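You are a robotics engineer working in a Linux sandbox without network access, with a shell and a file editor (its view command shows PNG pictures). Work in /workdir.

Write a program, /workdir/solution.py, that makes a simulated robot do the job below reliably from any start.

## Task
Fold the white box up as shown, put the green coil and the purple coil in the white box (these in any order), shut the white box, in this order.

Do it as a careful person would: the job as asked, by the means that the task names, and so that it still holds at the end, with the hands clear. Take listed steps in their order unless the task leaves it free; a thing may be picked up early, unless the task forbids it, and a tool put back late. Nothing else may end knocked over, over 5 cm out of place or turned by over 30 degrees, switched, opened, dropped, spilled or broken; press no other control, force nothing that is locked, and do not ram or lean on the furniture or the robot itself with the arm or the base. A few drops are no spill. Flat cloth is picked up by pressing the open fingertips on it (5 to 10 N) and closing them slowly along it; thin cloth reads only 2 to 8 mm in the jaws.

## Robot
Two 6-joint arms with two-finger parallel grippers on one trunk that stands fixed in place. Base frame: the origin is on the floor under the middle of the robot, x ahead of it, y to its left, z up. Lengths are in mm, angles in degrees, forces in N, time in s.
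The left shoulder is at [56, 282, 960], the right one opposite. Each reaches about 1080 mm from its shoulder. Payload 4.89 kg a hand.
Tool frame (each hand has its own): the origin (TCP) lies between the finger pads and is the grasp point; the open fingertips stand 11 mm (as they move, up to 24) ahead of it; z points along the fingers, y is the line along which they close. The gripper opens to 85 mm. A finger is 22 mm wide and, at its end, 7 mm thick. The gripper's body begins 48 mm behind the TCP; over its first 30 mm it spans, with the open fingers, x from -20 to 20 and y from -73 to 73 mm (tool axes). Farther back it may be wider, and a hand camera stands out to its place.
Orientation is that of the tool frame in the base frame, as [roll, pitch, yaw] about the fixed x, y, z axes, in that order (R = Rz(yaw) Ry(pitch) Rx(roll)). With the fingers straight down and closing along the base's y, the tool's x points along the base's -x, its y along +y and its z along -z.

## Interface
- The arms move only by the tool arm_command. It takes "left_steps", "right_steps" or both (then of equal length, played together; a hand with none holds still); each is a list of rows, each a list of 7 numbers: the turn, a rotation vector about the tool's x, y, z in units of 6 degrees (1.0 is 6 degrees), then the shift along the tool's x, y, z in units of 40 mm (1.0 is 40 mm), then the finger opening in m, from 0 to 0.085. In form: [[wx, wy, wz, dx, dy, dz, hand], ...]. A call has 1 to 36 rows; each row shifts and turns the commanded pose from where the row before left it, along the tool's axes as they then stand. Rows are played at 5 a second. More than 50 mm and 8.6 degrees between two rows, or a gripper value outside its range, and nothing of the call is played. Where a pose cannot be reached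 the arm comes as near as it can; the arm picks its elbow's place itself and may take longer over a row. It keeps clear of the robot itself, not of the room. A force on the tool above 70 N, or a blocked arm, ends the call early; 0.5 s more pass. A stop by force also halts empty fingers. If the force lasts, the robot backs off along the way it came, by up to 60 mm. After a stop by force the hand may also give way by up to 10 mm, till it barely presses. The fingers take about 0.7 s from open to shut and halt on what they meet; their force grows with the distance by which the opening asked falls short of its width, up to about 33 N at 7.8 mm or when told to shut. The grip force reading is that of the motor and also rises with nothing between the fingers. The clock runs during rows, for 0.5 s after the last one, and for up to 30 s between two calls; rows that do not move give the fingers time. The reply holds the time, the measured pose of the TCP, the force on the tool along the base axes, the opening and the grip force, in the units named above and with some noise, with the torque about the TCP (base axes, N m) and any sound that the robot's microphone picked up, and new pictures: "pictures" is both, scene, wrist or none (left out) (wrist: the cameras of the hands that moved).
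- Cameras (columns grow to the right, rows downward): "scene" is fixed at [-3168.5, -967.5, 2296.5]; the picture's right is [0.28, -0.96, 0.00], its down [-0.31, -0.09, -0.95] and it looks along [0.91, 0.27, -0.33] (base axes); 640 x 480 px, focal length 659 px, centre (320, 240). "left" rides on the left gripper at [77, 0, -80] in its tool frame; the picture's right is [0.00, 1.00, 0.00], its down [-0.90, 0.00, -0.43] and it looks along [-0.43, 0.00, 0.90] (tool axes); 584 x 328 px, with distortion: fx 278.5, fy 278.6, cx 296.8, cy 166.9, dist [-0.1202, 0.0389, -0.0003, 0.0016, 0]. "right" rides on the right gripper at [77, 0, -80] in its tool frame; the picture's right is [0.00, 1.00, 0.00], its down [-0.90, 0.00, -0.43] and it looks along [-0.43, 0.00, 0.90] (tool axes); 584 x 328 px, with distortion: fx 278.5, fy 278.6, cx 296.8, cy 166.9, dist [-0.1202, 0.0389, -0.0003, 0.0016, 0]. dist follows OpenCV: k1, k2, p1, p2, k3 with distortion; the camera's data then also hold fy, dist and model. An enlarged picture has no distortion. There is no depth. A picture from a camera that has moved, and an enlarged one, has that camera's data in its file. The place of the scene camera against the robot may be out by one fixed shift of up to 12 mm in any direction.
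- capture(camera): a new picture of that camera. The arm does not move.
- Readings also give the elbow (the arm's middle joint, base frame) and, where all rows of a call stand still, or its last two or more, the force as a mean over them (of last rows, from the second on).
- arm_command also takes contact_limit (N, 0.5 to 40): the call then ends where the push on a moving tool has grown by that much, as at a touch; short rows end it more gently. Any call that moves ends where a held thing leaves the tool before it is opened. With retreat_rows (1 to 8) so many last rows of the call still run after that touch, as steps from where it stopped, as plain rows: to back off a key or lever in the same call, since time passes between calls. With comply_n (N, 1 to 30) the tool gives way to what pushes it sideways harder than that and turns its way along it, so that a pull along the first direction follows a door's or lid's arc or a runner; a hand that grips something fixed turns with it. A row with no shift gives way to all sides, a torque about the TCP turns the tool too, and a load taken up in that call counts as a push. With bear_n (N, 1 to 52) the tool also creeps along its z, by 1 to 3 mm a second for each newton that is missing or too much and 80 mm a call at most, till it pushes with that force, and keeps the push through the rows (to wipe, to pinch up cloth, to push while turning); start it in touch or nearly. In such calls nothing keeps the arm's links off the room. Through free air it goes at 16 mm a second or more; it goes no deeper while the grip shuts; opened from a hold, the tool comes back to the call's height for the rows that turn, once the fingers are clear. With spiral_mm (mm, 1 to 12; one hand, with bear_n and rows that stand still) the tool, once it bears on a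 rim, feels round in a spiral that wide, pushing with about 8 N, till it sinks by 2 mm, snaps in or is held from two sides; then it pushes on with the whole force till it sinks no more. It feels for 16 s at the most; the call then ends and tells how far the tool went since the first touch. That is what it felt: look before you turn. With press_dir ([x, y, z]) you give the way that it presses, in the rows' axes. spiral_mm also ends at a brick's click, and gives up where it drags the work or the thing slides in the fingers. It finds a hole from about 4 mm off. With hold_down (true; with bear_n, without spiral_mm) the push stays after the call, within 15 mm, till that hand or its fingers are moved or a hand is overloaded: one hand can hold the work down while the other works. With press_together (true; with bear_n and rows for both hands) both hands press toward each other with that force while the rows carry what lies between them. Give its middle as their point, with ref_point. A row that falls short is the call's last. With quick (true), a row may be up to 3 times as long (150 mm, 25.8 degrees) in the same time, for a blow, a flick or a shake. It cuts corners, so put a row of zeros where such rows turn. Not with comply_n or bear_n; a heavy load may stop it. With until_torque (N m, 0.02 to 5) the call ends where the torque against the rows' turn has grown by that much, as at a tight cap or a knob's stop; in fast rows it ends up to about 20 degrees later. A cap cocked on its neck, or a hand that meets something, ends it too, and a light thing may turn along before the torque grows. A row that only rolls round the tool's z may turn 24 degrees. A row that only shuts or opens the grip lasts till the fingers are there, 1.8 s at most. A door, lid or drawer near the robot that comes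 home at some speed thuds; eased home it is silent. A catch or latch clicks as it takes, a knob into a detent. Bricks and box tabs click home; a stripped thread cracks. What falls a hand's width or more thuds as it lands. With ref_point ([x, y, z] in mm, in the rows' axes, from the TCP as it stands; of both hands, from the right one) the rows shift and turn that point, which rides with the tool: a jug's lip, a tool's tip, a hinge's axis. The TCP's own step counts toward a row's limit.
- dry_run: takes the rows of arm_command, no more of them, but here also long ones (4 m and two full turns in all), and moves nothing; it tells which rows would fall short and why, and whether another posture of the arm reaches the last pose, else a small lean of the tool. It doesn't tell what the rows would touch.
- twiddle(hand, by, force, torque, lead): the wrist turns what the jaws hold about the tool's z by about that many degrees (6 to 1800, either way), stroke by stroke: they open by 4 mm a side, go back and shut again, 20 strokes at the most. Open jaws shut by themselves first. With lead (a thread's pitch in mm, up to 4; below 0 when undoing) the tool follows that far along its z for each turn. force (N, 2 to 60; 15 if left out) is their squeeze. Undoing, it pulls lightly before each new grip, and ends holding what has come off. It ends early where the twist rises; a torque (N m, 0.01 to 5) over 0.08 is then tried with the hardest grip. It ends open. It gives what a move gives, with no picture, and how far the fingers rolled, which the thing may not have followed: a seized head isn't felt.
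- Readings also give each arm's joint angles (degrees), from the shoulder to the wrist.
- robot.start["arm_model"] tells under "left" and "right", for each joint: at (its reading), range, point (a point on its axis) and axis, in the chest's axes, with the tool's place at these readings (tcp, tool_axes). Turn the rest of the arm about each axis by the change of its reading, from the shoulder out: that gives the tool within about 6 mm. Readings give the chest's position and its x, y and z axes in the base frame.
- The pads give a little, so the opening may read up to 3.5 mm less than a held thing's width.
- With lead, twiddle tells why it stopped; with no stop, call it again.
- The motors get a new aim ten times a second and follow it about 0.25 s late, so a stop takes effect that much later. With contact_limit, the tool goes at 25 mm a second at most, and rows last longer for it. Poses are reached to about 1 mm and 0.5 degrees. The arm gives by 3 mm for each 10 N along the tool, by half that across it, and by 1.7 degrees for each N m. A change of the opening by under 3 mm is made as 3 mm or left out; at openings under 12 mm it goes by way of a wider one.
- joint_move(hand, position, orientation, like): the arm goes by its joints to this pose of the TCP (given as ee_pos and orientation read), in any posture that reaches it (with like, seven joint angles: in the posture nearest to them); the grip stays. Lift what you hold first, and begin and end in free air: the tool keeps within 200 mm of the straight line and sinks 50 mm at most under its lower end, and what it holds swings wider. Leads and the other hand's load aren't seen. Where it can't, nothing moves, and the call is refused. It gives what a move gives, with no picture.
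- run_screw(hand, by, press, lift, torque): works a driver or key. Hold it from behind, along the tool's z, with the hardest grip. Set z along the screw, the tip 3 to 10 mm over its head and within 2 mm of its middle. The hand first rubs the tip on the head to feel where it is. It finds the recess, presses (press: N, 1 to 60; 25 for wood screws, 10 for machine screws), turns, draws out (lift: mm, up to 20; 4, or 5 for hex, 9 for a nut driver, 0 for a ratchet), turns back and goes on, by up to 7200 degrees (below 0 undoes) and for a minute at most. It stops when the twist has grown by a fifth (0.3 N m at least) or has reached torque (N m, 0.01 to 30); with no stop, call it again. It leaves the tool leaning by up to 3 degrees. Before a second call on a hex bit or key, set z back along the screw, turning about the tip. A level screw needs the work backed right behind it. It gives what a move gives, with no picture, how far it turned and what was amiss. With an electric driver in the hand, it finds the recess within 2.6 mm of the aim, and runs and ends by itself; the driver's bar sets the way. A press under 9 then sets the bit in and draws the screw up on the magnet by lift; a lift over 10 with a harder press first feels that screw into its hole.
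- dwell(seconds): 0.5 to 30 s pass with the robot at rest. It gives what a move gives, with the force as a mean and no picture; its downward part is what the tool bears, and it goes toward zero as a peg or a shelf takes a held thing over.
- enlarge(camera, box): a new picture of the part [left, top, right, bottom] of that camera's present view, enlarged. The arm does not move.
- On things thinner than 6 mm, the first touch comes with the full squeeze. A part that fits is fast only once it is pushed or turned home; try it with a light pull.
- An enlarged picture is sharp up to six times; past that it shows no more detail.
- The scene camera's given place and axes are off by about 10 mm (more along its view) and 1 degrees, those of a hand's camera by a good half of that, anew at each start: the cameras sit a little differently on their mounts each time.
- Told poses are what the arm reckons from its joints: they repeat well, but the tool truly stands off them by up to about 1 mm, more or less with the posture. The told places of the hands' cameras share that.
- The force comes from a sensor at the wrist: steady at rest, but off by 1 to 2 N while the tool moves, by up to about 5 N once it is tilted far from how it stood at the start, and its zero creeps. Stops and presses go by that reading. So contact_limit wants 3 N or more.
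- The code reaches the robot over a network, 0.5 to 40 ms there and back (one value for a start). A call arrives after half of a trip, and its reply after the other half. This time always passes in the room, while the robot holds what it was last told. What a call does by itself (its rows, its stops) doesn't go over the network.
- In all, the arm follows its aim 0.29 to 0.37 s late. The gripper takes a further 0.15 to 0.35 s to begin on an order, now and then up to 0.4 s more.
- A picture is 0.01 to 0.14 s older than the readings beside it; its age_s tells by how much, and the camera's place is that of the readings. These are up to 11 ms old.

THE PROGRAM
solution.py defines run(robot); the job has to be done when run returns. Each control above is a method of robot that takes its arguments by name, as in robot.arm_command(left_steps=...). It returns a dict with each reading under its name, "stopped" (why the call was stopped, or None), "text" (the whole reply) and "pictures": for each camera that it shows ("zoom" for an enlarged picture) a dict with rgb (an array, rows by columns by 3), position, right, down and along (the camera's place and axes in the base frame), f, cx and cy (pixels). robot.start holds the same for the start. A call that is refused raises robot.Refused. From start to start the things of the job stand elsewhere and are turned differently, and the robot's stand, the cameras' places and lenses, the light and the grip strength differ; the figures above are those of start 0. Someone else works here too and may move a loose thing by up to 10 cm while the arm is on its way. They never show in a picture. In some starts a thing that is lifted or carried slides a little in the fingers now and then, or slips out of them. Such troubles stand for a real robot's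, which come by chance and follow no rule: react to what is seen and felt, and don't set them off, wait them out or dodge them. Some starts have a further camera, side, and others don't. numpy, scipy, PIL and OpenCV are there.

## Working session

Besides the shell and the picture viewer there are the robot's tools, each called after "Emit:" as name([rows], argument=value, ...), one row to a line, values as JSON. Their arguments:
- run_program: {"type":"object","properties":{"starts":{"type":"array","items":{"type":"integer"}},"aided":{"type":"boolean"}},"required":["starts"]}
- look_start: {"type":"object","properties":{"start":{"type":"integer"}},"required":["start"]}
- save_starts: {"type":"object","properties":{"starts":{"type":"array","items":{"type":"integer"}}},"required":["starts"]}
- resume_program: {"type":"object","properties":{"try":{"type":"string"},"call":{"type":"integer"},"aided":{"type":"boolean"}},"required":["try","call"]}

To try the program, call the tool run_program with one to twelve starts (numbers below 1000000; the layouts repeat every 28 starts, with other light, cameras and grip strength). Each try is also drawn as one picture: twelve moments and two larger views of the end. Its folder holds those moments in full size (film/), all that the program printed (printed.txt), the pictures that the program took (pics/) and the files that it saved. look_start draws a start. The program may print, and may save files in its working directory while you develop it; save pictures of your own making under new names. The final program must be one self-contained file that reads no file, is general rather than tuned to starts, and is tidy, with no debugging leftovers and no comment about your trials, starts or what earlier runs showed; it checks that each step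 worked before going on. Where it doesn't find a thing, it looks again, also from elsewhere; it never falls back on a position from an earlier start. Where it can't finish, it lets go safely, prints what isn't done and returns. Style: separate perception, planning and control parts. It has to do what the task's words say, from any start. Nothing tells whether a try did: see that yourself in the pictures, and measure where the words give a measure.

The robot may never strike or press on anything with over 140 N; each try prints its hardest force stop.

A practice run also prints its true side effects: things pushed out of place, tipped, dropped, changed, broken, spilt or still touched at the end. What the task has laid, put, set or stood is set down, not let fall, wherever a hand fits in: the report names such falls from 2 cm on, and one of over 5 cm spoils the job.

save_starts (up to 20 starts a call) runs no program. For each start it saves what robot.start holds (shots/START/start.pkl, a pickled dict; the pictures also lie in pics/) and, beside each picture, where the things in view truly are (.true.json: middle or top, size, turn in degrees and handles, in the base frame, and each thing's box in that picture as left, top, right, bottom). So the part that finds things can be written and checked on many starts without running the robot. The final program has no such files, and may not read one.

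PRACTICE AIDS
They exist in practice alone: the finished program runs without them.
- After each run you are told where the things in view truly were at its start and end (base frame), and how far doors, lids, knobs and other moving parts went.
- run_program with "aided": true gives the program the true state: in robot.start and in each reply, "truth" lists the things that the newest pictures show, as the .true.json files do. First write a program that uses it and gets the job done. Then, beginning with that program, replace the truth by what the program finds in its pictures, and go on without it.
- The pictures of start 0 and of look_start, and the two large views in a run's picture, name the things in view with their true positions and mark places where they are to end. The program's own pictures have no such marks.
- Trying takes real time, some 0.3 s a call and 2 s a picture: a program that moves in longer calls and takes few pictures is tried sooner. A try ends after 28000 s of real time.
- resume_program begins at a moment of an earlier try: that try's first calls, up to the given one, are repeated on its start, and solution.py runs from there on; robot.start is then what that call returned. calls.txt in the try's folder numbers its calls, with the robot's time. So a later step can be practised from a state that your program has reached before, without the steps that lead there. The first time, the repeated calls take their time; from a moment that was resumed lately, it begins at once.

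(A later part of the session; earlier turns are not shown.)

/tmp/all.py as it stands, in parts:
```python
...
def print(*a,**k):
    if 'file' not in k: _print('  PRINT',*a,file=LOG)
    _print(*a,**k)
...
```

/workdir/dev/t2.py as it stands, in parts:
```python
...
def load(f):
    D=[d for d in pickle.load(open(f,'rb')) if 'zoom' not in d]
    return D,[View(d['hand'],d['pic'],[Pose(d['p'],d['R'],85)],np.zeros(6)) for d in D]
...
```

```bash
cd /workdir && sed -n '/== STEP 6/,$p' runs/051_start2/log.txt | grep -vE "^(rise|park):" | cut -c1-190 | head -120; cat runs/030_start2/log.txt | cut -c1-170 | tail -30;  cat runs/036_start2/log.txt | cut -c1-170 | tail -30
```

```text
== STEP 6 raise the front wall call 245
lift_edge:711 #246 t=520 R p[671.4,-101.0,859.4] e[-0.9,0.1,-0.9] F[0.4,-0.3,0.2] o0.0 | oF[-3.8,-0.5,34.7]  
lift_edge:711 #247 t=525 R p[671.2,-100.8,770.2] e[-1.1,0.3,-0.6] F[0.3,-0.6,0.0] o0.0 | oF[-3.7,-0.4,34.9]  
lift_edge:713 #248 t=526 R p[671.6,-100.6,764.0] e[0.0,0.0,0.0] F[-0.3,0.2,1.8] o0.0 | oF[-3.4,-0.4,34.8] row 6 (right hand): F changed by as much as was as 
lift_edge:717 #249 t=528 R p[672.5,-93.4,764.0] e[0.0,0.0,0.0] F[-0.9,-0.8,0.6] o0.0 | oF[-3.2,-0.4,34.8] row 7 (right hand): F changed by as much as was as 
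lift_edge:724 #250 t=530 R p[672.6,-92.9,764.2] e[-0.2,-4.5,0.5] F[-2.2,-12.3,2.6] o0.0 | oF[-2.2,0.7,34.2]  
lift_edge:727 #251 t=533 R p[673.6,-76.6,801.9] e[-0.4,-4.4,4.0] F[-1.8,-14.9,10.8] o0.0 | oF[-1.0,2.1,33.4]  
raise_front:816 #252 t=538 R p[681.5,49.4,841.5] e[-1.3,0.2,0.0] F[0.1,-0.2,0.3] o0.0 | oF[-1.5,1.7,34.0]  
raise_front:817 #253 t=541 R p[673.6,-79.0,806.1] e[-0.2,0.5,0.4] F[0.0,0.4,-0.2] o0.0 | oF[-1.5,1.9,34.0]  
  LOOK raise_front 687,101,741 y-4 t0 ls82 rs81 lfe85 rfe83 lbe84 rbe83 iw14
look:555 #255 t=543 R p[672.0,-78.7,980.2] e[-1.6,0.3,-0.1] F[0.0,-0.1,-0.2] o0.0 | oF[-1.1,1.7,33.6]  
look:556 #256 t=547 R p[684.0,39.6,987.3] e[-0.2,-0.2,-1.0] F[0.1,-0.7,0.0] o84.9 | oF[-1.3,1.4,33.9]  
  SEE [687.1,101.1,740.3] y-4.1 err [0.1,0.1,0.3] -0.1 sup0.95 ls83/82 rs82/81 lfe87/85 rfe84/83 lbe83/84 rbe82/83 fw1/0 iw12/?
  PRINT Trying again: the front wall does not stay up.
withdraw:677 #258 t=549 R p[684.0,39.6,987.4] e[0.0,0.0,0.1] F[0.2,-0.9,-0.1] o84.9 | oF[-1.2,1.4,33.8]  
look:556 #263 t=564 L p[704.8,140.8,984.5] e[0.2,-0.2,-0.3] F[-0.4,0.9,0.1] o84.9 | oF[0.0,0.1,0.0]  
  SEE [686.9,101.5,740.3] y-4.1 err [-0.1,0.5,-0.7] -0.1 sup0.96 ls83/82 rs82/81 lfe85/85 rfe84/83 lbe83/84 rbe82/83 fw0/0 iw14/14
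hold_down:692 #266 t=576 L p[690.8,135.3,860.0] e[1.5,0.9,-0.3] F[0.1,0.6,-1.4] o0.0 | oF[0.3,-0.3,0.3]  
hold_down:692 #267 t=578 L p[689.4,134.5,861.1] e[0.1,0.1,0.8] F[0.4,0.4,-1.5] o0.0 | oF[-0.1,-0.1,0.0]  
hold_down:692 #268 t=582 L p[689.3,133.5,776.0] e[0.0,-0.9,0.9] F[0.4,0.3,-1.2] o0.0 | oF[0.1,-0.3,0.6]  
hold_down:693 #269 t=584 L p[689.5,133.8,769.1] e[0.2,-0.6,-6.0] F[-6.8,0.3,24.6] o0.0 | oF[-0.1,-0.0,0.0]  
look:556 #270 t=589 R p[683.8,40.5,988.0] e[-0.2,-0.1,-0.5] F[-0.1,-1.0,0.2] o84.9 | oF[-8.1,-0.6,34.4]  
  SEE [687.4,100.9,740.3] y-4.3 err [-0.6,-0.1,0.3] -0.3 sup0.90 ls83/82 rs82/81 lfe86/85 rfe84/83 lbe84/84 rbe82/83 fw0/0 iw13/14
lift_edge:711 #272 t=594 R p[673.3,-100.7,861.5] e[0.9,-0.5,1.2] F[0.2,-0.1,0.2] o0.0 | oF[-7.0,-0.8,36.3]  
lift_edge:711 #273 t=595 R p[671.7,-99.8,860.1] e[-0.7,0.4,-0.2] F[0.1,-0.1,0.2] o0.0 | oF[-6.7,-1.3,36.0]  
lift_edge:711 #274 t=600 R p[671.6,-99.8,770.7] e[-0.8,0.4,-0.1] F[0.1,-0.3,-0.1] o0.0 | oF[-6.0,-1.3,35.7]  
lift_edge:713 #275 t=602 R p[672.0,-100.0,764.0] e[0.0,0.0,0.0] F[-0.9,0.5,1.9] o0.0 | oF[-5.7,-1.5,35.9] row 7 (right hand): F changed by as much as was as 
lift_edge:717 #276 t=603 R p[672.9,-94.4,764.1] e[0.0,0.0,0.0] F[-0.1,0.0,1.4] o0.0 | oF[-5.6,-1.0,36.2] row 5 (right hand): F changed by as much as was as 
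lift_edge:724 #277 t=605 R p[672.6,-91.2,764.0] e[-0.7,-2.0,0.2] F[-0.4,-4.6,1.3] o0.0 | oF[-5.3,-1.1,35.7]  
lift_edge:724 #278 t=606 R p[672.8,-90.7,764.1] e[-0.7,-4.9,0.6] F[-1.6,-12.4,2.4] o0.0 | oF[-4.9,-0.5,35.5]  
lift_edge:727 #279 t=609 R p[674.2,-71.9,797.7] e[-0.5,-2.1,0.3] F[0.6,-5.3,1.8] o0.0 | oF[-4.5,0.0,35.2]  
raise_front:816 #280 t=614 R p[683.3,49.7,842.3] e[-0.3,-0.3,0.8] F[0.3,-3.7,2.3] o0.0 | oF[-4.0,-0.3,35.4]  
raise_front:817 #281 t=617 R p[673.6,-79.3,806.5] e[-0.4,-0.7,0.8] F[0.0,-0.3,0.2] o0.0 | oF[-3.8,0.0,35.7]  
  LOOK raise_front 689,102,741 y-5 t0 ls82 rs81 lfe85 rfe83 lbe84 rbe83 fw47 wt6 iw18
look:555 #283 t=619 R p[673.8,-77.6,980.2] e[0.2,1.7,-0.1] F[0.2,0.2,-0.1] o0.0 | oF[-3.7,-0.2,35.2]  
look:556 #284 t=623 R p[683.1,39.8,986.9] e[-1.3,-0.2,-1.5] F[0.0,-0.7,0.1] o85.0 | oF[-3.4,-0.5,35.3]  
  SEE [688.8,102.1,740.3] y-4.7 err [-0.2,0.1,0.3] 0.3 sup0.94 ls82/82 rs82/81 lfe84/85 rfe83/83 lbe87/84 rbe82/83 fw47/47 iw25/18
== STEP 7 roll and lock the front wall call 285
hold_back_ears:822 #287 t=629 L p[690.0,133.0,845.2] e[-1.4,-1.4,-15.1] F[-0.1,-0.1,-1.7] o0.0 | oF[0.0,0.4,0.0]  
hold_back_ears:822 #288 t=630 L p[690.3,132.9,859.7] e[0.3,-0.1,-0.6] F[0.0,0.1,-1.5] o0.0 | oF[-0.4,0.2,0.0]  
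hold_back_ears:822 #289 t=632 L p[695.0,177.6,860.4] e[0.0,-0.2,0.1] F[-0.1,0.3,-0.2] o85.0 | oF[-0.4,0.2,0.1]  
hold_back_ears:822 #290 t=635 L p[695.0,177.9,815.9] e[0.0,0.1,0.6] F[0.2,0.4,0.1] o85.0 | oF[0.1,0.1,-0.1]  
hold_back_ears:823 #291 t=637 L p[695.5,177.9,802.9] e[0.5,0.1,-12.4] F[-0.0,0.6,3.1] o85.0 | oF[0.0,0.2,0.0]  
hold_back_ears:824 #292 t=641 L p[695.3,177.8,802.6] e[-0.2,-0.1,-0.3] F[-3.0,1.5,20.1] o78.4 | oF[0.1,0.2,-0.0]  
  LOOK hold_back_ears 689,102,741 y-5 t0 ls92 rs92 lfe88 rfe88 lbe84 rbe83 fw46 wt6
roll_front:840 #294 t=644 R p[670.4,-130.3,860.5] e[0.5,-0.9,0.2] F[-0.8,-1.6,-0.2] o50.4 | oF[-2.8,1.0,20.4]  
roll_front:840 #295 t=646 R p[671.0,-130.5,822.2] e[1.1,-1.1,0.3] F[-0.9,-1.4,0.0] o50.4 | oF[-2.9,1.1,20.7]  
roll_front:841 #296 t=652 R p[685.2,31.7,803.9] e[2.1,-1.1,1.7] F[-0.8,-3.8,2.6] o50.8 | oF[-2.2,1.2,20.3]  
roll_front:844 #298 t=656 R p[684.8,31.3,791.0] e[1.8,-0.2,2.1] F[2.7,1.1,4.4] o38.4 | oF[-2.0,0.7,20.8]  
roll_front:844 #300 t=659 R p[683.6,30.9,788.9] e[0.6,0.2,1.1] F[1.5,2.0,3.0] o27.1 | oF[-2.0,0.5,21.0]  
roll_front:844 #302 t=662 R p[683.0,30.4,787.5] e[0.1,0.3,0.9] F[-1.0,1.0,3.2] o18.4 | oF[-1.8,0.3,20.7]  
roll_front:844 #303 t=664 R p[683.1,29.6,786.6] e[0.2,0.1,0.6] F[0.5,1.5,1.6] o12.9 | oF[-1.9,-0.1,20.7]  
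  LOOK roll_front 690,102,741 y-5 t0 ls92 rs92 lfe90 rfe90 lbe84 rbe83 fw90 wt68 iw105
lock_front:859 #305 t=668 R p[636.4,32.9,788.1] e[0.2,-0.1,-1.0] F[1.2,5.1,1.6] o12.9 | oF[-2.1,-0.9,20.6]  
lock_front:860 #307 t=669 L p[696.0,177.0,860.6] e[0.1,0.1,0.3] F[-0.1,0.8,-0.8] o74.1 | oF[-0.6,2.5,1.3]  
lock_front:863 #308 t=671 L p[705.6,31.3,840.5] e[0.5,-0.2,0.2] F[0.1,0.5,-0.3] o0.0 | oF[-0.7,2.5,1.2]  
lock_front:863 #309 t=672 L p[705.3,31.3,828.6] e[0.2,-0.2,-0.2] F[0.0,0.6,0.1] o0.0 | oF[-0.8,2.5,1.7]  
bear_on_top:853 #310 t=674 L p[705.4,31.3,822.3] e[0.3,-0.2,-0.5] F[-0.0,0.9,-0.2] o0.0 | oF[-0.8,2.4,1.4]  
bear_on_top:853 #311 t=675 L p[705.5,31.5,821.2] e[0.4,-0.0,4.4] F[-2.2,2.3,9.0] o0.0 | oF[-0.3,2.2,0.5]  
bear_on_top:853 #312 t=677 L p[705.7,31.7,820.6] e[0.6,0.2,9.8] F[-4.9,3.9,19.3] o0.0 | oF[0.2,1.4,-0.2]  
bear_on_top:853 #313 t=678 L p[705.8,31.7,820.4] e[0.7,0.2,15.6] F[-8.1,5.4,31.6] o0.0 | oF[0.8,1.1,-0.4]  
bear_on_top:853 #314 t=680 L p[705.8,31.7,820.4] e[0.7,0.2,17.1] F[-8.8,5.7,34.1] o0.0 | oF[0.9,0.9,-0.2]  
  LOOK bear_on_top 689,100,742 y-5 t0 ls92 rs90 lfe90 rfe90 lbe83 rbe81 fw89 wt72 iw101
lock_front:865 #316 t=682 R p[636.2,31.5,788.2] e[-0.4,-1.1,0.1] F[0.6,-1.1,1.4] o9.9 | oF[-8.6,6.4,34.6]  
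lock_front:866 #317 t=685 R p[636.5,31.3,787.8] e[-0.1,-1.3,-0.3] F[-0.9,2.0,1.7] o14.0 | oF[-7.7,5.7,34.3]  
bear_on_top:853 #318 t=687 L p[706.5,31.4,820.4] e[1.4,-0.1,23.1] F[-8.8,6.4,45.0] o0.0 | oF[-0.7,2.3,1.4]  
bear_on_top:853 #319 t=688 L p[706.7,31.4,820.2] e[1.6,-0.1,28.9] F[-10.0,6.1,56.2] o0.0 | oF[-0.4,2.3,1.6]  
bear_on_top:853 #320 t=690 L p[706.9,31.0,820.2] e[1.8,-0.5,32.2] F[-11.3,6.7,62.3] o0.0 | oF[-0.2,2.2,1.7]  
  LOOK bear_on_top 691,100,742 y-5 t0 ls91 rs90 lfe90 rfe90 lbe83 rbe81 fw90 wt71 iw107
lock_front:868 #322 t=692 R p[636.2,30.7,788.6] e[-0.4,-1.9,0.5] F[-0.3,0.9,1.9] o10.3 | oF[-10.9,6.8,62.3]  
lock_front:869 #323 t=692 L p[707.2,31.0,820.6] e[0.2,-0.1,-19.7] F[-0.2,3.1,24.6] o0.0 | oF[-2.5,-0.3,3.6]  
lock_front:869 #324 t=693 L p[706.1,31.3,827.6] e[-1.1,0.3,-12.7] F[0.1,0.7,-0.6] o0.0 | oF[0.5,2.0,4.9]  
lock_front:872 #325 t=695 R p[636.7,31.7,788.4] e[0.1,-0.9,0.3] F[-0.8,3.1,4.0] o14.0 | oF[0.1,0.6,-0.5]  
lock_front:863 #326 t=696 L p[706.1,31.4,840.2] e[-0.1,0.0,-0.1] F[0.1,0.4,-0.5] o0.0 | oF[-1.0,3.4,4.0]  
lock_front:863 #327 t=697 L p[690.7,33.0,840.2] e[-0.4,0.3,-0.1] F[0.6,0.2,-0.6] o0.0 | oF[-1.1,3.0,3.5]  
   !! gap 19 miss 0 wall 309 lock_front:863
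lock_front:863 #328 t=698 L p[690.5,33.0,828.8] e[-0.6,0.3,-0.0] F[0.1,0.4,-0.1] o0.0 | oF[-0.9,3.1,3.8]  
   !! gap 18 miss 0 wall 308 bear_on_top:853
bear_on_top:853 #329 t=700 L p[690.4,33.0,822.7] e[-0.7,0.3,-0.1] F[0.1,0.3,-0.1] o0.0 | oF[-1.0,3.1,3.7]  
   !! gap 18 miss 0 wall 307 bear_on_top:853
bear_on_top:853 #330 t=702 L p[690.4,33.0,821.2] e[-0.7,0.3,4.4] F[-2.3,1.8,8.2] o0.0 | oF[-0.4,3.0,3.2]  
   !! gap 18 miss 0 wall 307 bear_on_top:853
bear_on_top:853 #331 t=703 L p[690.5,33.0,820.2] e[-0.6,0.3,9.4] F[-6.0,3.7,19.5] o0.0 | oF[0.1,2.0,1.7]  
   !! gap 17 miss 0 wall 306 bear_on_top:853
bear_on_top:853 #332 t=704 L p[690.8,32.9,820.1] e[-0.3,0.2,15.3] F[-9.3,5.3,31.7] o0.0 | oF[1.3,1.4,1.0]  
   !! gap 17 miss 0 wall 305 bear_on_top:853
bear_on_top:853 #333 t=706 L p[691.0,32.8,820.0] e[-0.1,0.1,16.6] F[-9.9,5.6,34.2] o0.0 | oF[1.6,1.1,1.2]  
  LOOK bear_on_top 692,98,742 y-5 t0 ls89 rs89 lfe90 rfe90 lbe83 rbe81 fw89 wt74 iw98
   !! gap 17 miss 0 wall 0 lock_front:865
lock_front:865 #335 t=708 R p[636.9,30.7,788.3] e[0.3,-1.9,0.2] F[0.8,0.7,1.4] o12.9 | oF[-9.5,5.7,34.5]  
   !! gap 17 miss 0 wall 0 lock_front:866
lock_front:866 #336 t=710 R p[636.8,31.7,788.1] e[0.2,-0.9,0.0] F[-0.3,1.6,2.1] o14.7 | oF[-8.6,5.2,34.0]  
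   !! gap 17 miss 0 wall 305 bear_on_top:853
bear_on_top:853 #337 t=711 L p[691.5,32.6,819.9] e[0.4,-0.1,22.5] F[-9.9,6.7,45.3] o0.0 | oF[0.6,1.0,1.9]  
   !! gap 14 miss 0 wall 304 bear_on_top:853
bear_on_top:853 #338 t=713 L p[692.0,32.3,819.9] e[0.9,-0.4,28.5] F[-13.0,8.4,57.4] o0.0 | oF[1.1,0.4,1.5]  
   !! gap 13 miss 0 wall 303 bear_on_top:853
bear_on_top:853 #339 t=714 L p[692.3,32.2,819.8] e[1.2,-0.5,31.3] F[-14.0,9.0,61.5] o0.0 | oF[1.3,0.1,1.6]  
   !! gap 12 miss 0 wall 303 bear_on_top:853
bear_on_top:853 #340 t=716 L p[692.4,32.2,819.7] e[1.3,-0.5,32.2] F[-12.6,7.9,64.5] o0.0 | oF[1.8,0.0,1.6]  
  LOOK bear_on_top 693,98,742 y-5 t0 ls88 rs89 lfe90 rfe90 lbe83 rbe81 fw89 wt75 iw96
   !! gap 18 miss 0 wall 0 lock_front:868
lock_front:868 #342 t=717 R p[636.6,30.6,788.7] e[0.0,-2.0,0.6] F[2.1,-0.6,1.7] o14.0 | oF[-12.8,8.2,65.4]  
lock_front:869 #343 t=718 L p[692.6,32.6,820.4] e[0.1,0.3,-19.9] F[-1.1,3.9,23.4] o0.0 | oF[-0.5,-1.0,2.9]  
lock_front:869 #344 t=719 L p[691.3,32.7,827.1] e[-1.3,0.1,-13.2] F[0.2,0.4,-0.7] o0.0 | oF[-0.7,1.0,4.0]  
   !! gap 18 miss 0 wall 0 lock_front:872
lock_front:872 #345 t=721 R p[636.5,31.6,788.2] e[-0.1,-1.0,0.1] F[-0.8,2.6,3.0] o13.1 | oF[0.0,0.5,-0.6]  
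lock_front:863 #346 t=722 L p[691.1,33.0,840.7] e[-0.1,0.3,0.4] F[0.2,0.5,-0.8] o0.0 | oF[-0.6,2.6,1.8]  
lock_front:863 #347 t=723 L p[718.3,29.6,840.5] e[0.3,-0.9,0.2] F[0.0,0.4,-0.4] o0.0 | oF[-1.1,2.6,2.8]  
lock_front:863 #348 t=724 L p[718.1,29.8,828.4] e[0.1,-0.7,-0.4] F[0.0,0.5,0.2] o0.0 | oF[-1.3,2.0,2.5]  
bear_on_top:853 #349 t=726 L p[718.2,29.8,822.4] e[0.2,-0.7,-0.4] F[0.2,0.6,0.0] o0.0 | oF[-1.1,2.4,2.4]  
bear_on_top:853 #350 t=727 L p[718.3,30.0,820.9] e[0.3,-0.5,4.1] F[-2.0,2.0,8.8] o0.0 | oF[-0.4,2.3,2.1]  
bear_on_top:853 #351 t=729 L p[718.3,30.1,820.4] e[0.3,-0.4,9.6] F[-4.9,3.5,19.2] o0.0 | oF[0.6,2.0,1.5]  
bear_on_top:853 #352 t=730 L p[718.1,30.0,820.3] e[0.1,-0.5,15.5] F[-8.4,5.2,31.5] o0.0 | oF[1.6,1.5,1.0]  
bear_on_top:853 #353 t=732 L p[718.1,30.0,820.3] e[0.1,-0.5,17.0] F[-9.0,5.5,33.7] o0.0 | oF[2.0,1.3,0.8]  
  LOOK bear_on_top 693,99,742 y-5 t0 ls88 rs89 lfe90 rfe90 lbe83 rbe81 fw89 wt72 iw100
lock_front:865 #355 t=734 R p[636.8,30.6,788.4] e[0.2,-2.0,0.3] F[1.5,0.6,1.2] o12.0 | oF[-8.9,5.9,34.1]  
lock_front:866 #356 t=735 R p[636.8,31.7,788.8] e[0.2,-0.9,0.7] F[1.3,1.2,2.7] o14.0 | oF[-8.5,5.3,33.7]  
bear_on_top:853 #357 t=737 L p[718.5,29.7,820.3] e[0.5,-0.8,23.0] F[-12.1,7.0,44.9] o0.0 | oF[2.6,1.6,3.3]  
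bear_on_top:853 #358 t=738 L p[718.8,29.5,820.3] e[0.8,-1.0,29.0] F[-13.2,8.3,56.1] o0.0 | oF[3.8,1.2,3.0]  
  LOOK  673,80,741 y-1 t0 ls92 rs92 lfe90 lbe85 rbe84 fw90 wt55 iw117
lean t=251 R p[672.3, 7.3, 785.4] e[-0.7, 0.5, -0.3] F[-1.2, 5.7, 1.5] o13.6 | oF[-1.4, -0.3, 19.8] 
down t=253 R p[672.7, 7.8, 775.2] e[-0.3, 1.0, 3.5] F[-1.8, 5.5, 8.4] o13.6 | oF[-1.1, -0.7, 19.3] 
press t=256 R p[672.2, 8.1, 771.4] e[0.0, 0.0, 0.0] F[-2.4, 6.0, 44.8] o13.1 | oF[-1.1, -1.5, 19.6] 
  LOOK  673,80,741 y-1 t0 ls92 rs92 lfe90 lbe84 rbe84 fw90 wt70 iw105
press t=259 R p[672.4, 7.1, 771.4] e[0.0, 0.0, 0.0] F[-0.7, 1.5, 45.8] o9.2 | oF[-1.0, -0.5, 19.5] 
  LOOK  673,80,741 y-1 t0 ls92 rs92 lfe90 lbe84 rbe84 fw90 wt71 iw109
press t=262 R p[672.4, 7.6, 771.1] e[0.0, 0.0, 0.0] F[-0.1, 4.6, 44.6] o14.5 | oF[-1.2, -0.8, 19.5] 
  LOOK  673,80,741 y-1 t0 ls92 rs92 lfe90 lbe84 rbe84 fw90 wt73 iw106
press t=264 R p[672.4, 7.0, 771.1] e[0.0, 0.0, 0.0] F[0.4, 2.2, 44.0] o9.2 | oF[-1.1, -0.8, 19.7] 
  LOOK  673,80,741 y-1 t0 ls92 rs92 lfe90 lbe84 rbe84 fw90 wt72 iw108
press t=267 R p[672.5, 7.3, 771.2] e[0.0, 0.0, 0.0] F[0.1, 4.6, 44.9] o14.5 | oF[-1.2, -0.7, 19.6] 
  LOOK  673,80,741 y-1 t0 ls92 rs92 lfe90 lbe84 rbe84 fw90 wt73 iw106
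press t=270 R p[672.5, 6.9, 771.2] e[0.0, 0.0, 0.0] F[-0.2, 2.0, 43.2] o9.2 | oF[-1.3, -0.4, 19.7] 
  LOOK  673,80,741 y-1 t0 ls92 rs92 lfe90 lbe84 rbe84 fw90 wt73 iw108
press t=273 R p[672.4, 7.5, 770.9] e[0.0, 0.0, 0.0] F[-0.7, 2.8, 44.6] o29.9 | oF[-1.3, -0.7, 19.6] 
  LOOK  673,80,741 y-1 t0 ls92 rs92 lfe90 lbe84 rbe84 fw90 wt73 iw106
up t=275 R p[669.7, 7.9, 848.7] e[-2.7, 0.4, -21.3] F[-0.9, 2.2, 0.8] o29.9 | oF[-1.7, 0.0, 20.4] 
  LOOK  673,80,742 y-1 t0 ls92 rs92 lfe90 lbe84 rbe84 fw90 wt71 iw108
up t=277 L p[673.1, 156.8, 860.4] e[-0.9, 0.5, -9.6] F[0.1, 0.2, 0.1] o77.3 | oF[-1.1, 2.0, 1.0] 
  LOOK  673,80,742 y-1 t0 ls92 rs92 lfe90 lbe84 rbe83 fw90 wt70 iw109
  LOOK  673,80,742 y-1 t0 ls91.7 rs91.7 lfe90 rfe90 lbe84 rbe83 fw89.8 wt69.8 iw109.0
o t=291 L p[671.7, 12.0, 824.2] e[-0.1, -0.0, -0.3] F[0.5, 0.4, 0.5] o0.0 | oF[0.4, -0.3, 0.2] 
p52 t=294 L p[671.7, 12.2, 820.9] e[-0.1, 0.2, 4.4] F[-2.1, 1.7, 10.8] o0.0 | oF[0.4, 0.1, 0.3] 
  LOOK  673,80,742 y-1 t0 ls91.7 rs91.7 rfe90 lbe84 rbe83 fw89.8 wt69.6 iw109.1
p48 t=296 L p[671.8, 12.2, 820.7] e[-0.0, 0.2, 8.2] F[-3.5, 2.6, 17.0] o0.0 | oF[0.5, 0.2, 0.0] 
  LOOK  673,80,742 y-1 t0 ls91.7 rs91.7 rfe90 lbe84 rbe83 fw89.7 wt70.5 iw108.3
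p44 t=298 L p[672.0, 11.9, 820.5] e[0.2, -0.1, 12.0] F[-5.2, 3.6, 25.0] o0.0 | oF[0.2, 0.2, -0.1] 
  LOOK  674,80,742 y-1 t0 ls91.7 rs91.7 rfe90 lbe84 rbe83 fw89.6 wt71.7 iw107.1
p40 t=299 L p[672.4, 11.8, 820.2] e[0.6, -0.2, 15.7] F[-4.8, 4.2, 32.8] o0.0 | oF[0.0, -0.2, 0.5] 
  LOOK  674,80,742 y-1 t0 ls91.7 rs91.7 rfe90 lbe84 rbe83 fw89.6 wt72.5 iw106.3
p36 t=301 L p[672.7, 11.4, 820.1] e[0.9, -0.6, 19.6] F[-6.6, 5.0, 40.9] o0.0 | oF[0.4, 0.1, 0.2] 
  LOOK  674,80,742 y-1 t0 ls91.7 rs91.7 rfe90 lbe84 rbe83 fw89.5 wt73.2 iw105.7
p32 t=303 L p[673.1, 10.8, 818.0] e[1.3, -1.2, 21.5] F[-8.5, 2.6, 44.4] o0.0 | oF[0.2, 0.0, 0.2]  heard=click, click
  LOOK  675,79,743 y-1 t1 ls91.4 rs91.3 rfe90 lbe84 rbe83 fw89.5 wt94.3 iw86.2
up t=306 L p[671.5, 11.7, 864.6] e[-0.3, -0.3, 0.1] F[-0.3, 0.3, 0.1] o0.0 | oF[0.4, -0.1, 0.2] 
  LOOK  674,80,742 y-1 t0 ls91.4 rs91.3 rfe90 lbe84 rbe83 fw89.5 wt93.0 iw86.2
```

```bash
cd /workdir && sed -n '1,/== STEP 2/p' runs/051_start2/log.txt | grep -E "SEE|drag|PRINT|STEP|COIL|EDGE" | cut -c1-170 | head -60; python3 - <<'E'
import json,glob
for s in range(28):
    f=glob.glob(f'shots/{s}/pics/*scene*.true.json')
    T={}
    co=set()
    for g in glob.glob(f'shots/{s}/pics/*.true.json'):
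        d=json.load(open(g))
        for t in (d if isinstance(d,list) else d.get('things',[])):
            T[t['name']]=t
            if t['name']=='coil': co.add(tuple(t['centre'][:2]))
    b=T.get('white box')
    print(s,b and (b['centre'][:2],b['yaw']),co,[ (k,v['centre'][:2]) for k,v in T.items() if not k.startswith('white box') and k!='coil' and 'centre' in v])
E
```

```text
== STEP 0 find the box and the coils call 0
  SEE [804.3,107.2,740.2] y-1.9 err [0.3,0.2,0.2] 0.1 sup1.00 
  COIL green [718.1,-217.5,740.2] err [1.1,-0.5,-11.8]
  COIL purple [911.3,-163.4,740.2] err [1.3,0.6,-11.8]
  EDGE [588.0,0.0]
== STEP 1 slide the blank into reach call 26
drag:699 #27 t=54 L p[805.7,112.5,859.9] e[1.3,0.3,-0.3] F[-0.1,0.6,0.3] o85.0 | oF[0.5,-0.4,-0.2]  
drag:699 #28 t=59 L p[805.8,113.0,760.1] e[1.4,0.8,-0.1] F[0.0,0.7,0.6] o85.0 | oF[0.4,-0.2,-0.2]  
drag:700 #29 t=61 L p[806.0,112.7,754.6] e[1.6,0.5,-5.6] F[-3.6,1.3,11.9] o85.0 | oF[0.3,-0.1,-0.2]  
drag:702 #30 t=66 L p[681.6,106.2,751.8] e[3.6,1.2,-2.8] F[4.4,1.8,12.2] o85.0 | oF[0.3,0.0,0.0]  
drag:703 #32 t=69 L p[681.3,106.3,860.0] e[-0.3,0.1,-0.2] F[0.1,0.7,-0.4] o85.0 | oF[0.1,-0.3,-0.4]  
  SEE [681.1,99.8,740.2] y-2.8 err [-0.9,-0.2,-0.8] 0.2 sup1.00 
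drag:699 #36 t=74 L p[681.9,104.9,859.9] e[0.6,0.1,-0.3] F[0.3,1.1,0.1] o85.0 | oF[0.0,-0.4,-0.3]  
drag:699 #37 t=79 L p[682.3,104.6,760.7] e[1.0,-0.2,0.5] F[0.2,0.8,0.3] o85.0 | oF[0.3,-0.1,0.1]  
drag:700 #38 t=81 L p[682.6,105.1,754.5] e[1.3,0.3,-5.7] F[-3.0,1.0,12.0] o85.0 | oF[0.3,-0.2,-0.1]  
drag:702 #39 t=82 L p[680.2,105.1,754.3] e[2.2,0.1,-0.2] F[5.2,0.8,13.1] o85.0 | oF[0.4,-0.3,-0.1]  
drag:703 #40 t=84 L p[677.9,105.1,853.6] e[-2.3,0.0,-6.6] F[0.4,1.1,-0.1] o85.0 | oF[0.0,-0.3,-0.4]  
drag:703 #41 t=85 L p[677.8,104.9,860.3] e[-0.1,-0.2,0.1] F[0.2,0.9,-0.1] o85.0 | oF[-0.1,-0.4,-0.4]  
  SEE [680.1,100.5,740.2] y-2.6 err [0.1,0.5,-0.8] 0.4 sup1.00 
drag:699 #45 t=90 L p[680.3,105.8,860.1] e[-0.0,0.3,-0.1] F[0.0,0.8,0.4] o85.0 | oF[0.1,-0.2,-0.1]  
drag:699 #46 t=95 L p[680.6,105.8,760.5] e[0.3,0.3,0.3] F[-0.1,0.8,0.5] o85.0 | oF[0.5,-0.2,0.0]  
drag:700 #47 t=97 L p[680.7,105.7,754.4] e[0.4,0.2,-5.8] F[-3.2,2.0,12.0] o85.0 | oF[0.2,-0.3,-0.1]  
drag:702 #48 t=98 L p[679.8,104.9,754.4] e[1.8,-0.1,0.0] F[3.3,1.6,11.7] o85.0 | oF[0.2,-0.4,-0.3]  
drag:703 #49 t=100 L p[678.5,105.4,854.0] e[-1.3,0.5,-6.2] F[0.4,0.5,0.0] o85.0 | oF[0.4,-0.2,-0.2]  
drag:703 #50 t=101 L p[678.3,105.2,860.2] e[-0.2,-0.2,0.0] F[0.5,0.7,0.0] o85.0 | oF[0.3,-0.5,-0.5]  
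  SEE [679.6,100.2,740.2] y-2.6 err [-0.4,0.2,-0.8] 0.4 sup1.00 
drag:699 #54 t=106 L p[679.6,104.8,860.7] e[-0.2,-0.4,0.5] F[0.5,0.5,0.5] o85.0 | oF[0.1,-0.3,0.3]  
drag:699 #55 t=111 L p[679.8,105.0,760.3] e[-0.0,-0.2,0.1] F[0.2,0.6,0.3] o85.0 | oF[0.3,-0.2,0.3]  
drag:700 #56 t=113 L p[679.9,104.7,754.6] e[0.1,-0.5,-5.6] F[-1.2,1.7,11.7] o85.0 | oF[0.1,-0.3,0.0]  
drag:702 #57 t=114 L p[679.5,104.8,754.5] e[1.5,-0.2,-0.1] F[0.9,1.1,13.8] o85.0 | oF[-0.1,-0.4,-0.3]  
drag:703 #58 t=116 L p[677.7,105.4,852.9] e[-1.8,0.6,-7.3] F[0.3,0.6,0.3] o85.0 | oF[0.2,-0.4,0.1]  
drag:703 #59 t=117 L p[677.5,105.4,860.8] e[-0.2,0.0,0.6] F[0.3,0.6,-0.2] o85.0 | oF[0.1,-0.3,0.1]  
  SEE [679.3,100.0,740.2] y-2.6 err [-0.7,0.0,-0.8] 0.4 sup1.00 
drag:699 #63 t=122 L p[680.0,105.1,859.6] e[0.4,0.1,-0.6] F[0.5,0.6,0.3] o85.0 | oF[0.3,-0.4,-0.1]  
drag:699 #64 t=127 L p[680.3,105.4,760.3] e[0.7,0.4,0.1] F[0.4,0.4,0.3] o85.0 | oF[0.1,-0.4,0.2]  
drag:700 #65 t=129 L p[680.4,105.2,754.4] e[0.8,0.2,-5.8] F[-0.8,1.6,11.8] o85.0 | oF[0.4,-0.5,-0.0]  
drag:702 #66 t=130 L p[679.8,105.2,754.4] e[1.8,0.2,0.0] F[3.4,0.7,14.1] o85.0 | oF[0.6,-0.4,0.1]  
drag:703 #67 t=132 L p[677.7,105.7,853.8] e[-2.1,0.5,-6.4] F[0.4,0.7,0.0] o85.0 | oF[0.0,-0.5,0.0]  
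drag:703 #68 t=133 L p[677.8,105.5,860.4] e[0.1,-0.2,0.2] F[0.3,0.7,-0.5] o85.0 | oF[0.3,-0.8,0.2]  
  SEE [678.9,100.2,740.2] y-2.6 err [-0.1,0.2,-0.8] 0.4 sup1.00 
drag:699 #72 t=138 L p[679.0,105.1,859.3] e[-0.1,-0.1,-0.9] F[0.4,0.6,0.3] o85.0 | oF[0.0,-0.4,0.0]  
drag:699 #73 t=143 L p[679.2,105.0,759.9] e[0.1,-0.2,-0.3] F[0.4,0.7,0.3] o85.0 | oF[0.1,-0.3,0.0]  
drag:700 #74 t=145 L p[679.1,104.9,754.3] e[-0.0,-0.3,-5.9] F[-2.9,1.9,12.0] o85.0 | oF[0.2,-0.4,-0.1]  
drag:702 #75 t=146 L p[679.2,104.9,754.2] e[1.2,-0.1,-0.1] F[2.8,0.9,12.0] o85.0 | oF[0.0,-0.5,0.0]  
drag:703 #76 t=148 L p[678.3,105.2,854.2] e[-0.9,0.3,-6.0] F[0.2,0.5,-0.2] o85.0 | oF[0.2,-0.2,0.0]  
drag:703 #77 t=149 L p[678.3,105.0,860.4] e[0.0,-0.2,0.2] F[0.3,0.9,-0.2] o85.0 | oF[0.3,-0.2,-0.1]  
  SEE [678.4,100.1,740.2] y-2.5 err [-0.6,0.1,-0.8] 0.5 sup1.00 
drag:699 #81 t=154 L p[678.1,105.6,860.3] e[-0.5,0.5,0.1] F[0.1,0.5,0.3] o85.0 | oF[0.3,-0.4,0.2]  
drag:699 #82 t=159 L p[678.2,105.6,760.2] e[-0.4,0.5,0.0] F[0.4,0.5,0.2] o85.0 | oF[0.5,-0.2,0.2]  
drag:700 #83 t=161 L p[678.3,105.4,754.4] e[-0.3,0.3,-5.8] F[-3.1,1.8,12.1] o85.0 | oF[0.3,-0.1,0.2]  
drag:702 #84 t=162 L p[679.5,105.3,754.4] e[1.5,0.3,0.0] F[0.0,1.3,11.9] o85.0 | oF[0.5,-0.2,0.2]  
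drag:703 #85 t=164 L p[678.4,105.5,853.5] e[-1.1,0.2,-6.7] F[0.1,0.3,-0.5] o85.0 | oF[0.0,-0.1,0.2]  
drag:703 #86 t=165 L p[678.5,105.4,860.7] e[0.1,-0.1,0.5] F[0.2,0.4,-0.3] o85.0 | oF[0.3,0.2,0.4]  
  SEE [678.5,100.2,740.2] y-2.5 err [-0.5,0.2,-0.8] 0.5 sup1.00 
drag:699 #90 t=170 L p[678.9,105.5,860.0] e[0.1,0.3,-0.2] F[0.5,0.6,0.3] o85.0 | oF[0.5,0.0,-0.2]  
drag:699 #91 t=175 L p[679.6,105.2,760.5] e[0.8,0.0,0.3] F[0.3,0.5,0.1] o85.0 | oF[0.4,-0.2,0.1]  
drag:700 #92 t=177 L p[679.6,105.1,754.5] e[0.8,-0.1,-5.7] F[-1.8,1.5,12.2] o85.0 | oF[0.2,-0.2,0.1]  
drag:702 #93 t=178 L p[679.1,105.0,754.5] e[1.1,0.0,0.0] F[1.5,0.7,13.9] o85.0 | oF[0.3,-0.3,0.3]  
drag:703 #94 t=180 L p[678.2,105.1,853.3] e[-0.9,0.1,-6.9] F[0.3,0.4,0.1] o85.0 | oF[0.1,-0.5,-0.1]  
drag:703 #95 t=181 L p[678.5,105.2,860.2] e[0.3,0.1,0.0] F[0.1,0.8,0.0] o85.0 | oF[-0.1,-0.4,-0.3]  
0 ([750.0, 218.0], 6.0) {(980.0, 9.0), (665.0, -67.0)} []
1 ([746.0, 245.0], -179.0) {(734.0, -219.0), (919.0, -205.0)} [('carton', [640.0, -600.0])]
2 ([804.0, 107.0], -2.0) {(717.0, -217.0), (910.0, -164.0)} []
3 ([788.0, 172.0], -16.0) {(905.0, -150.0), (804.0, -159.0)} []
4 ([803.0, 148.0], 27.0) {(741.0, -87.0), (945.0, -108.0)} []
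5 ([800.0, 186.0], -12.0) {(962.0, -113.0), (769.0, -176.0)} []
6 ([815.0, 204.0], 9.0) {(1010.0, -76.0), (904.0, -69.0)} [('carton', [640.0, -600.0])]
7 ([802.0, 69.0], -2.0) {(795.0, -234.0), (1017.0, -202.0)} []
8 ([793.0, 111.0], 9.0) {(853.0, -156.0), (1040.0, -104.0)} []
9 ([882.0, 268.0], -2.0) {(853.0, -15.0), (747.0, 49.0)} []
10 ([776.0, 121.0], 8.0) {(912.0, -88.0), (670.0, -72.0)} []
11 ([758.0, 161.0], 5.0) {(717.0, -140.0), (995.0, 103.0)} [('carton', [640.0, -500.0])]
12 ([825.0, 111.0], -14.0) {(1050.0, -70.0), (928.0, -156.0)} []
13 ([742.0, 197.0], -1.0) {(878.0, -178.0), (775.0, -110.0)} []
14 ([821.0, 162.0], 26.0) {(782.0, -102.0), (906.0, -122.0)} []
15 ([754.0, 201.0], -7.0) {(785.0, -89.0), (686.0, -129.0)} []
16 ([772.0, 167.0], -5.0) {(799.0, -90.0), (994.0, -107.0)} []
17 ([860.0, 315.0], 5.0) {(823.0, 16.0), (934.0, 74.0)} []
18 ([845.0, 276.0], 28.0) {(730.0, -121.0), (868.0, -11.0)} []
19 ([773.0, 176.0], 0.0) {(972.0, -4.0), (805.0, -236.0)} []
20 ([849.0, 181.0], -15.0) {(1034.0, -155.0), (742.0, -194.0)} []
21 ([761.0, 147.0], 1.0) {(790.0, -116.0), (916.0, -33.0)} []
22 ([864.0, 292.0], 2.0) {(666.0, -72.0), (907.0, -153.0)} [('carton', [640.0, -550.0])]
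23 ([812.0, 223.0], 20.0) {(855.0, -144.0), (754.0, -56.0)} []
24 ([731.0, 244.0], 34.0) {(841.0, 31.0), (949.0, -1.0)} []
25 ([831.0, 209.0], 42.0) {(707.0, 47.0), (817.0, -114.0)} []
26 ([755.0, 78.0], -18.0) {(990.0, 28.0), (736.0, -208.0)} []
27 ([820.0, 146.0], -4.0) {(653.0, 23.0), (681.0, -73.0)} []
```

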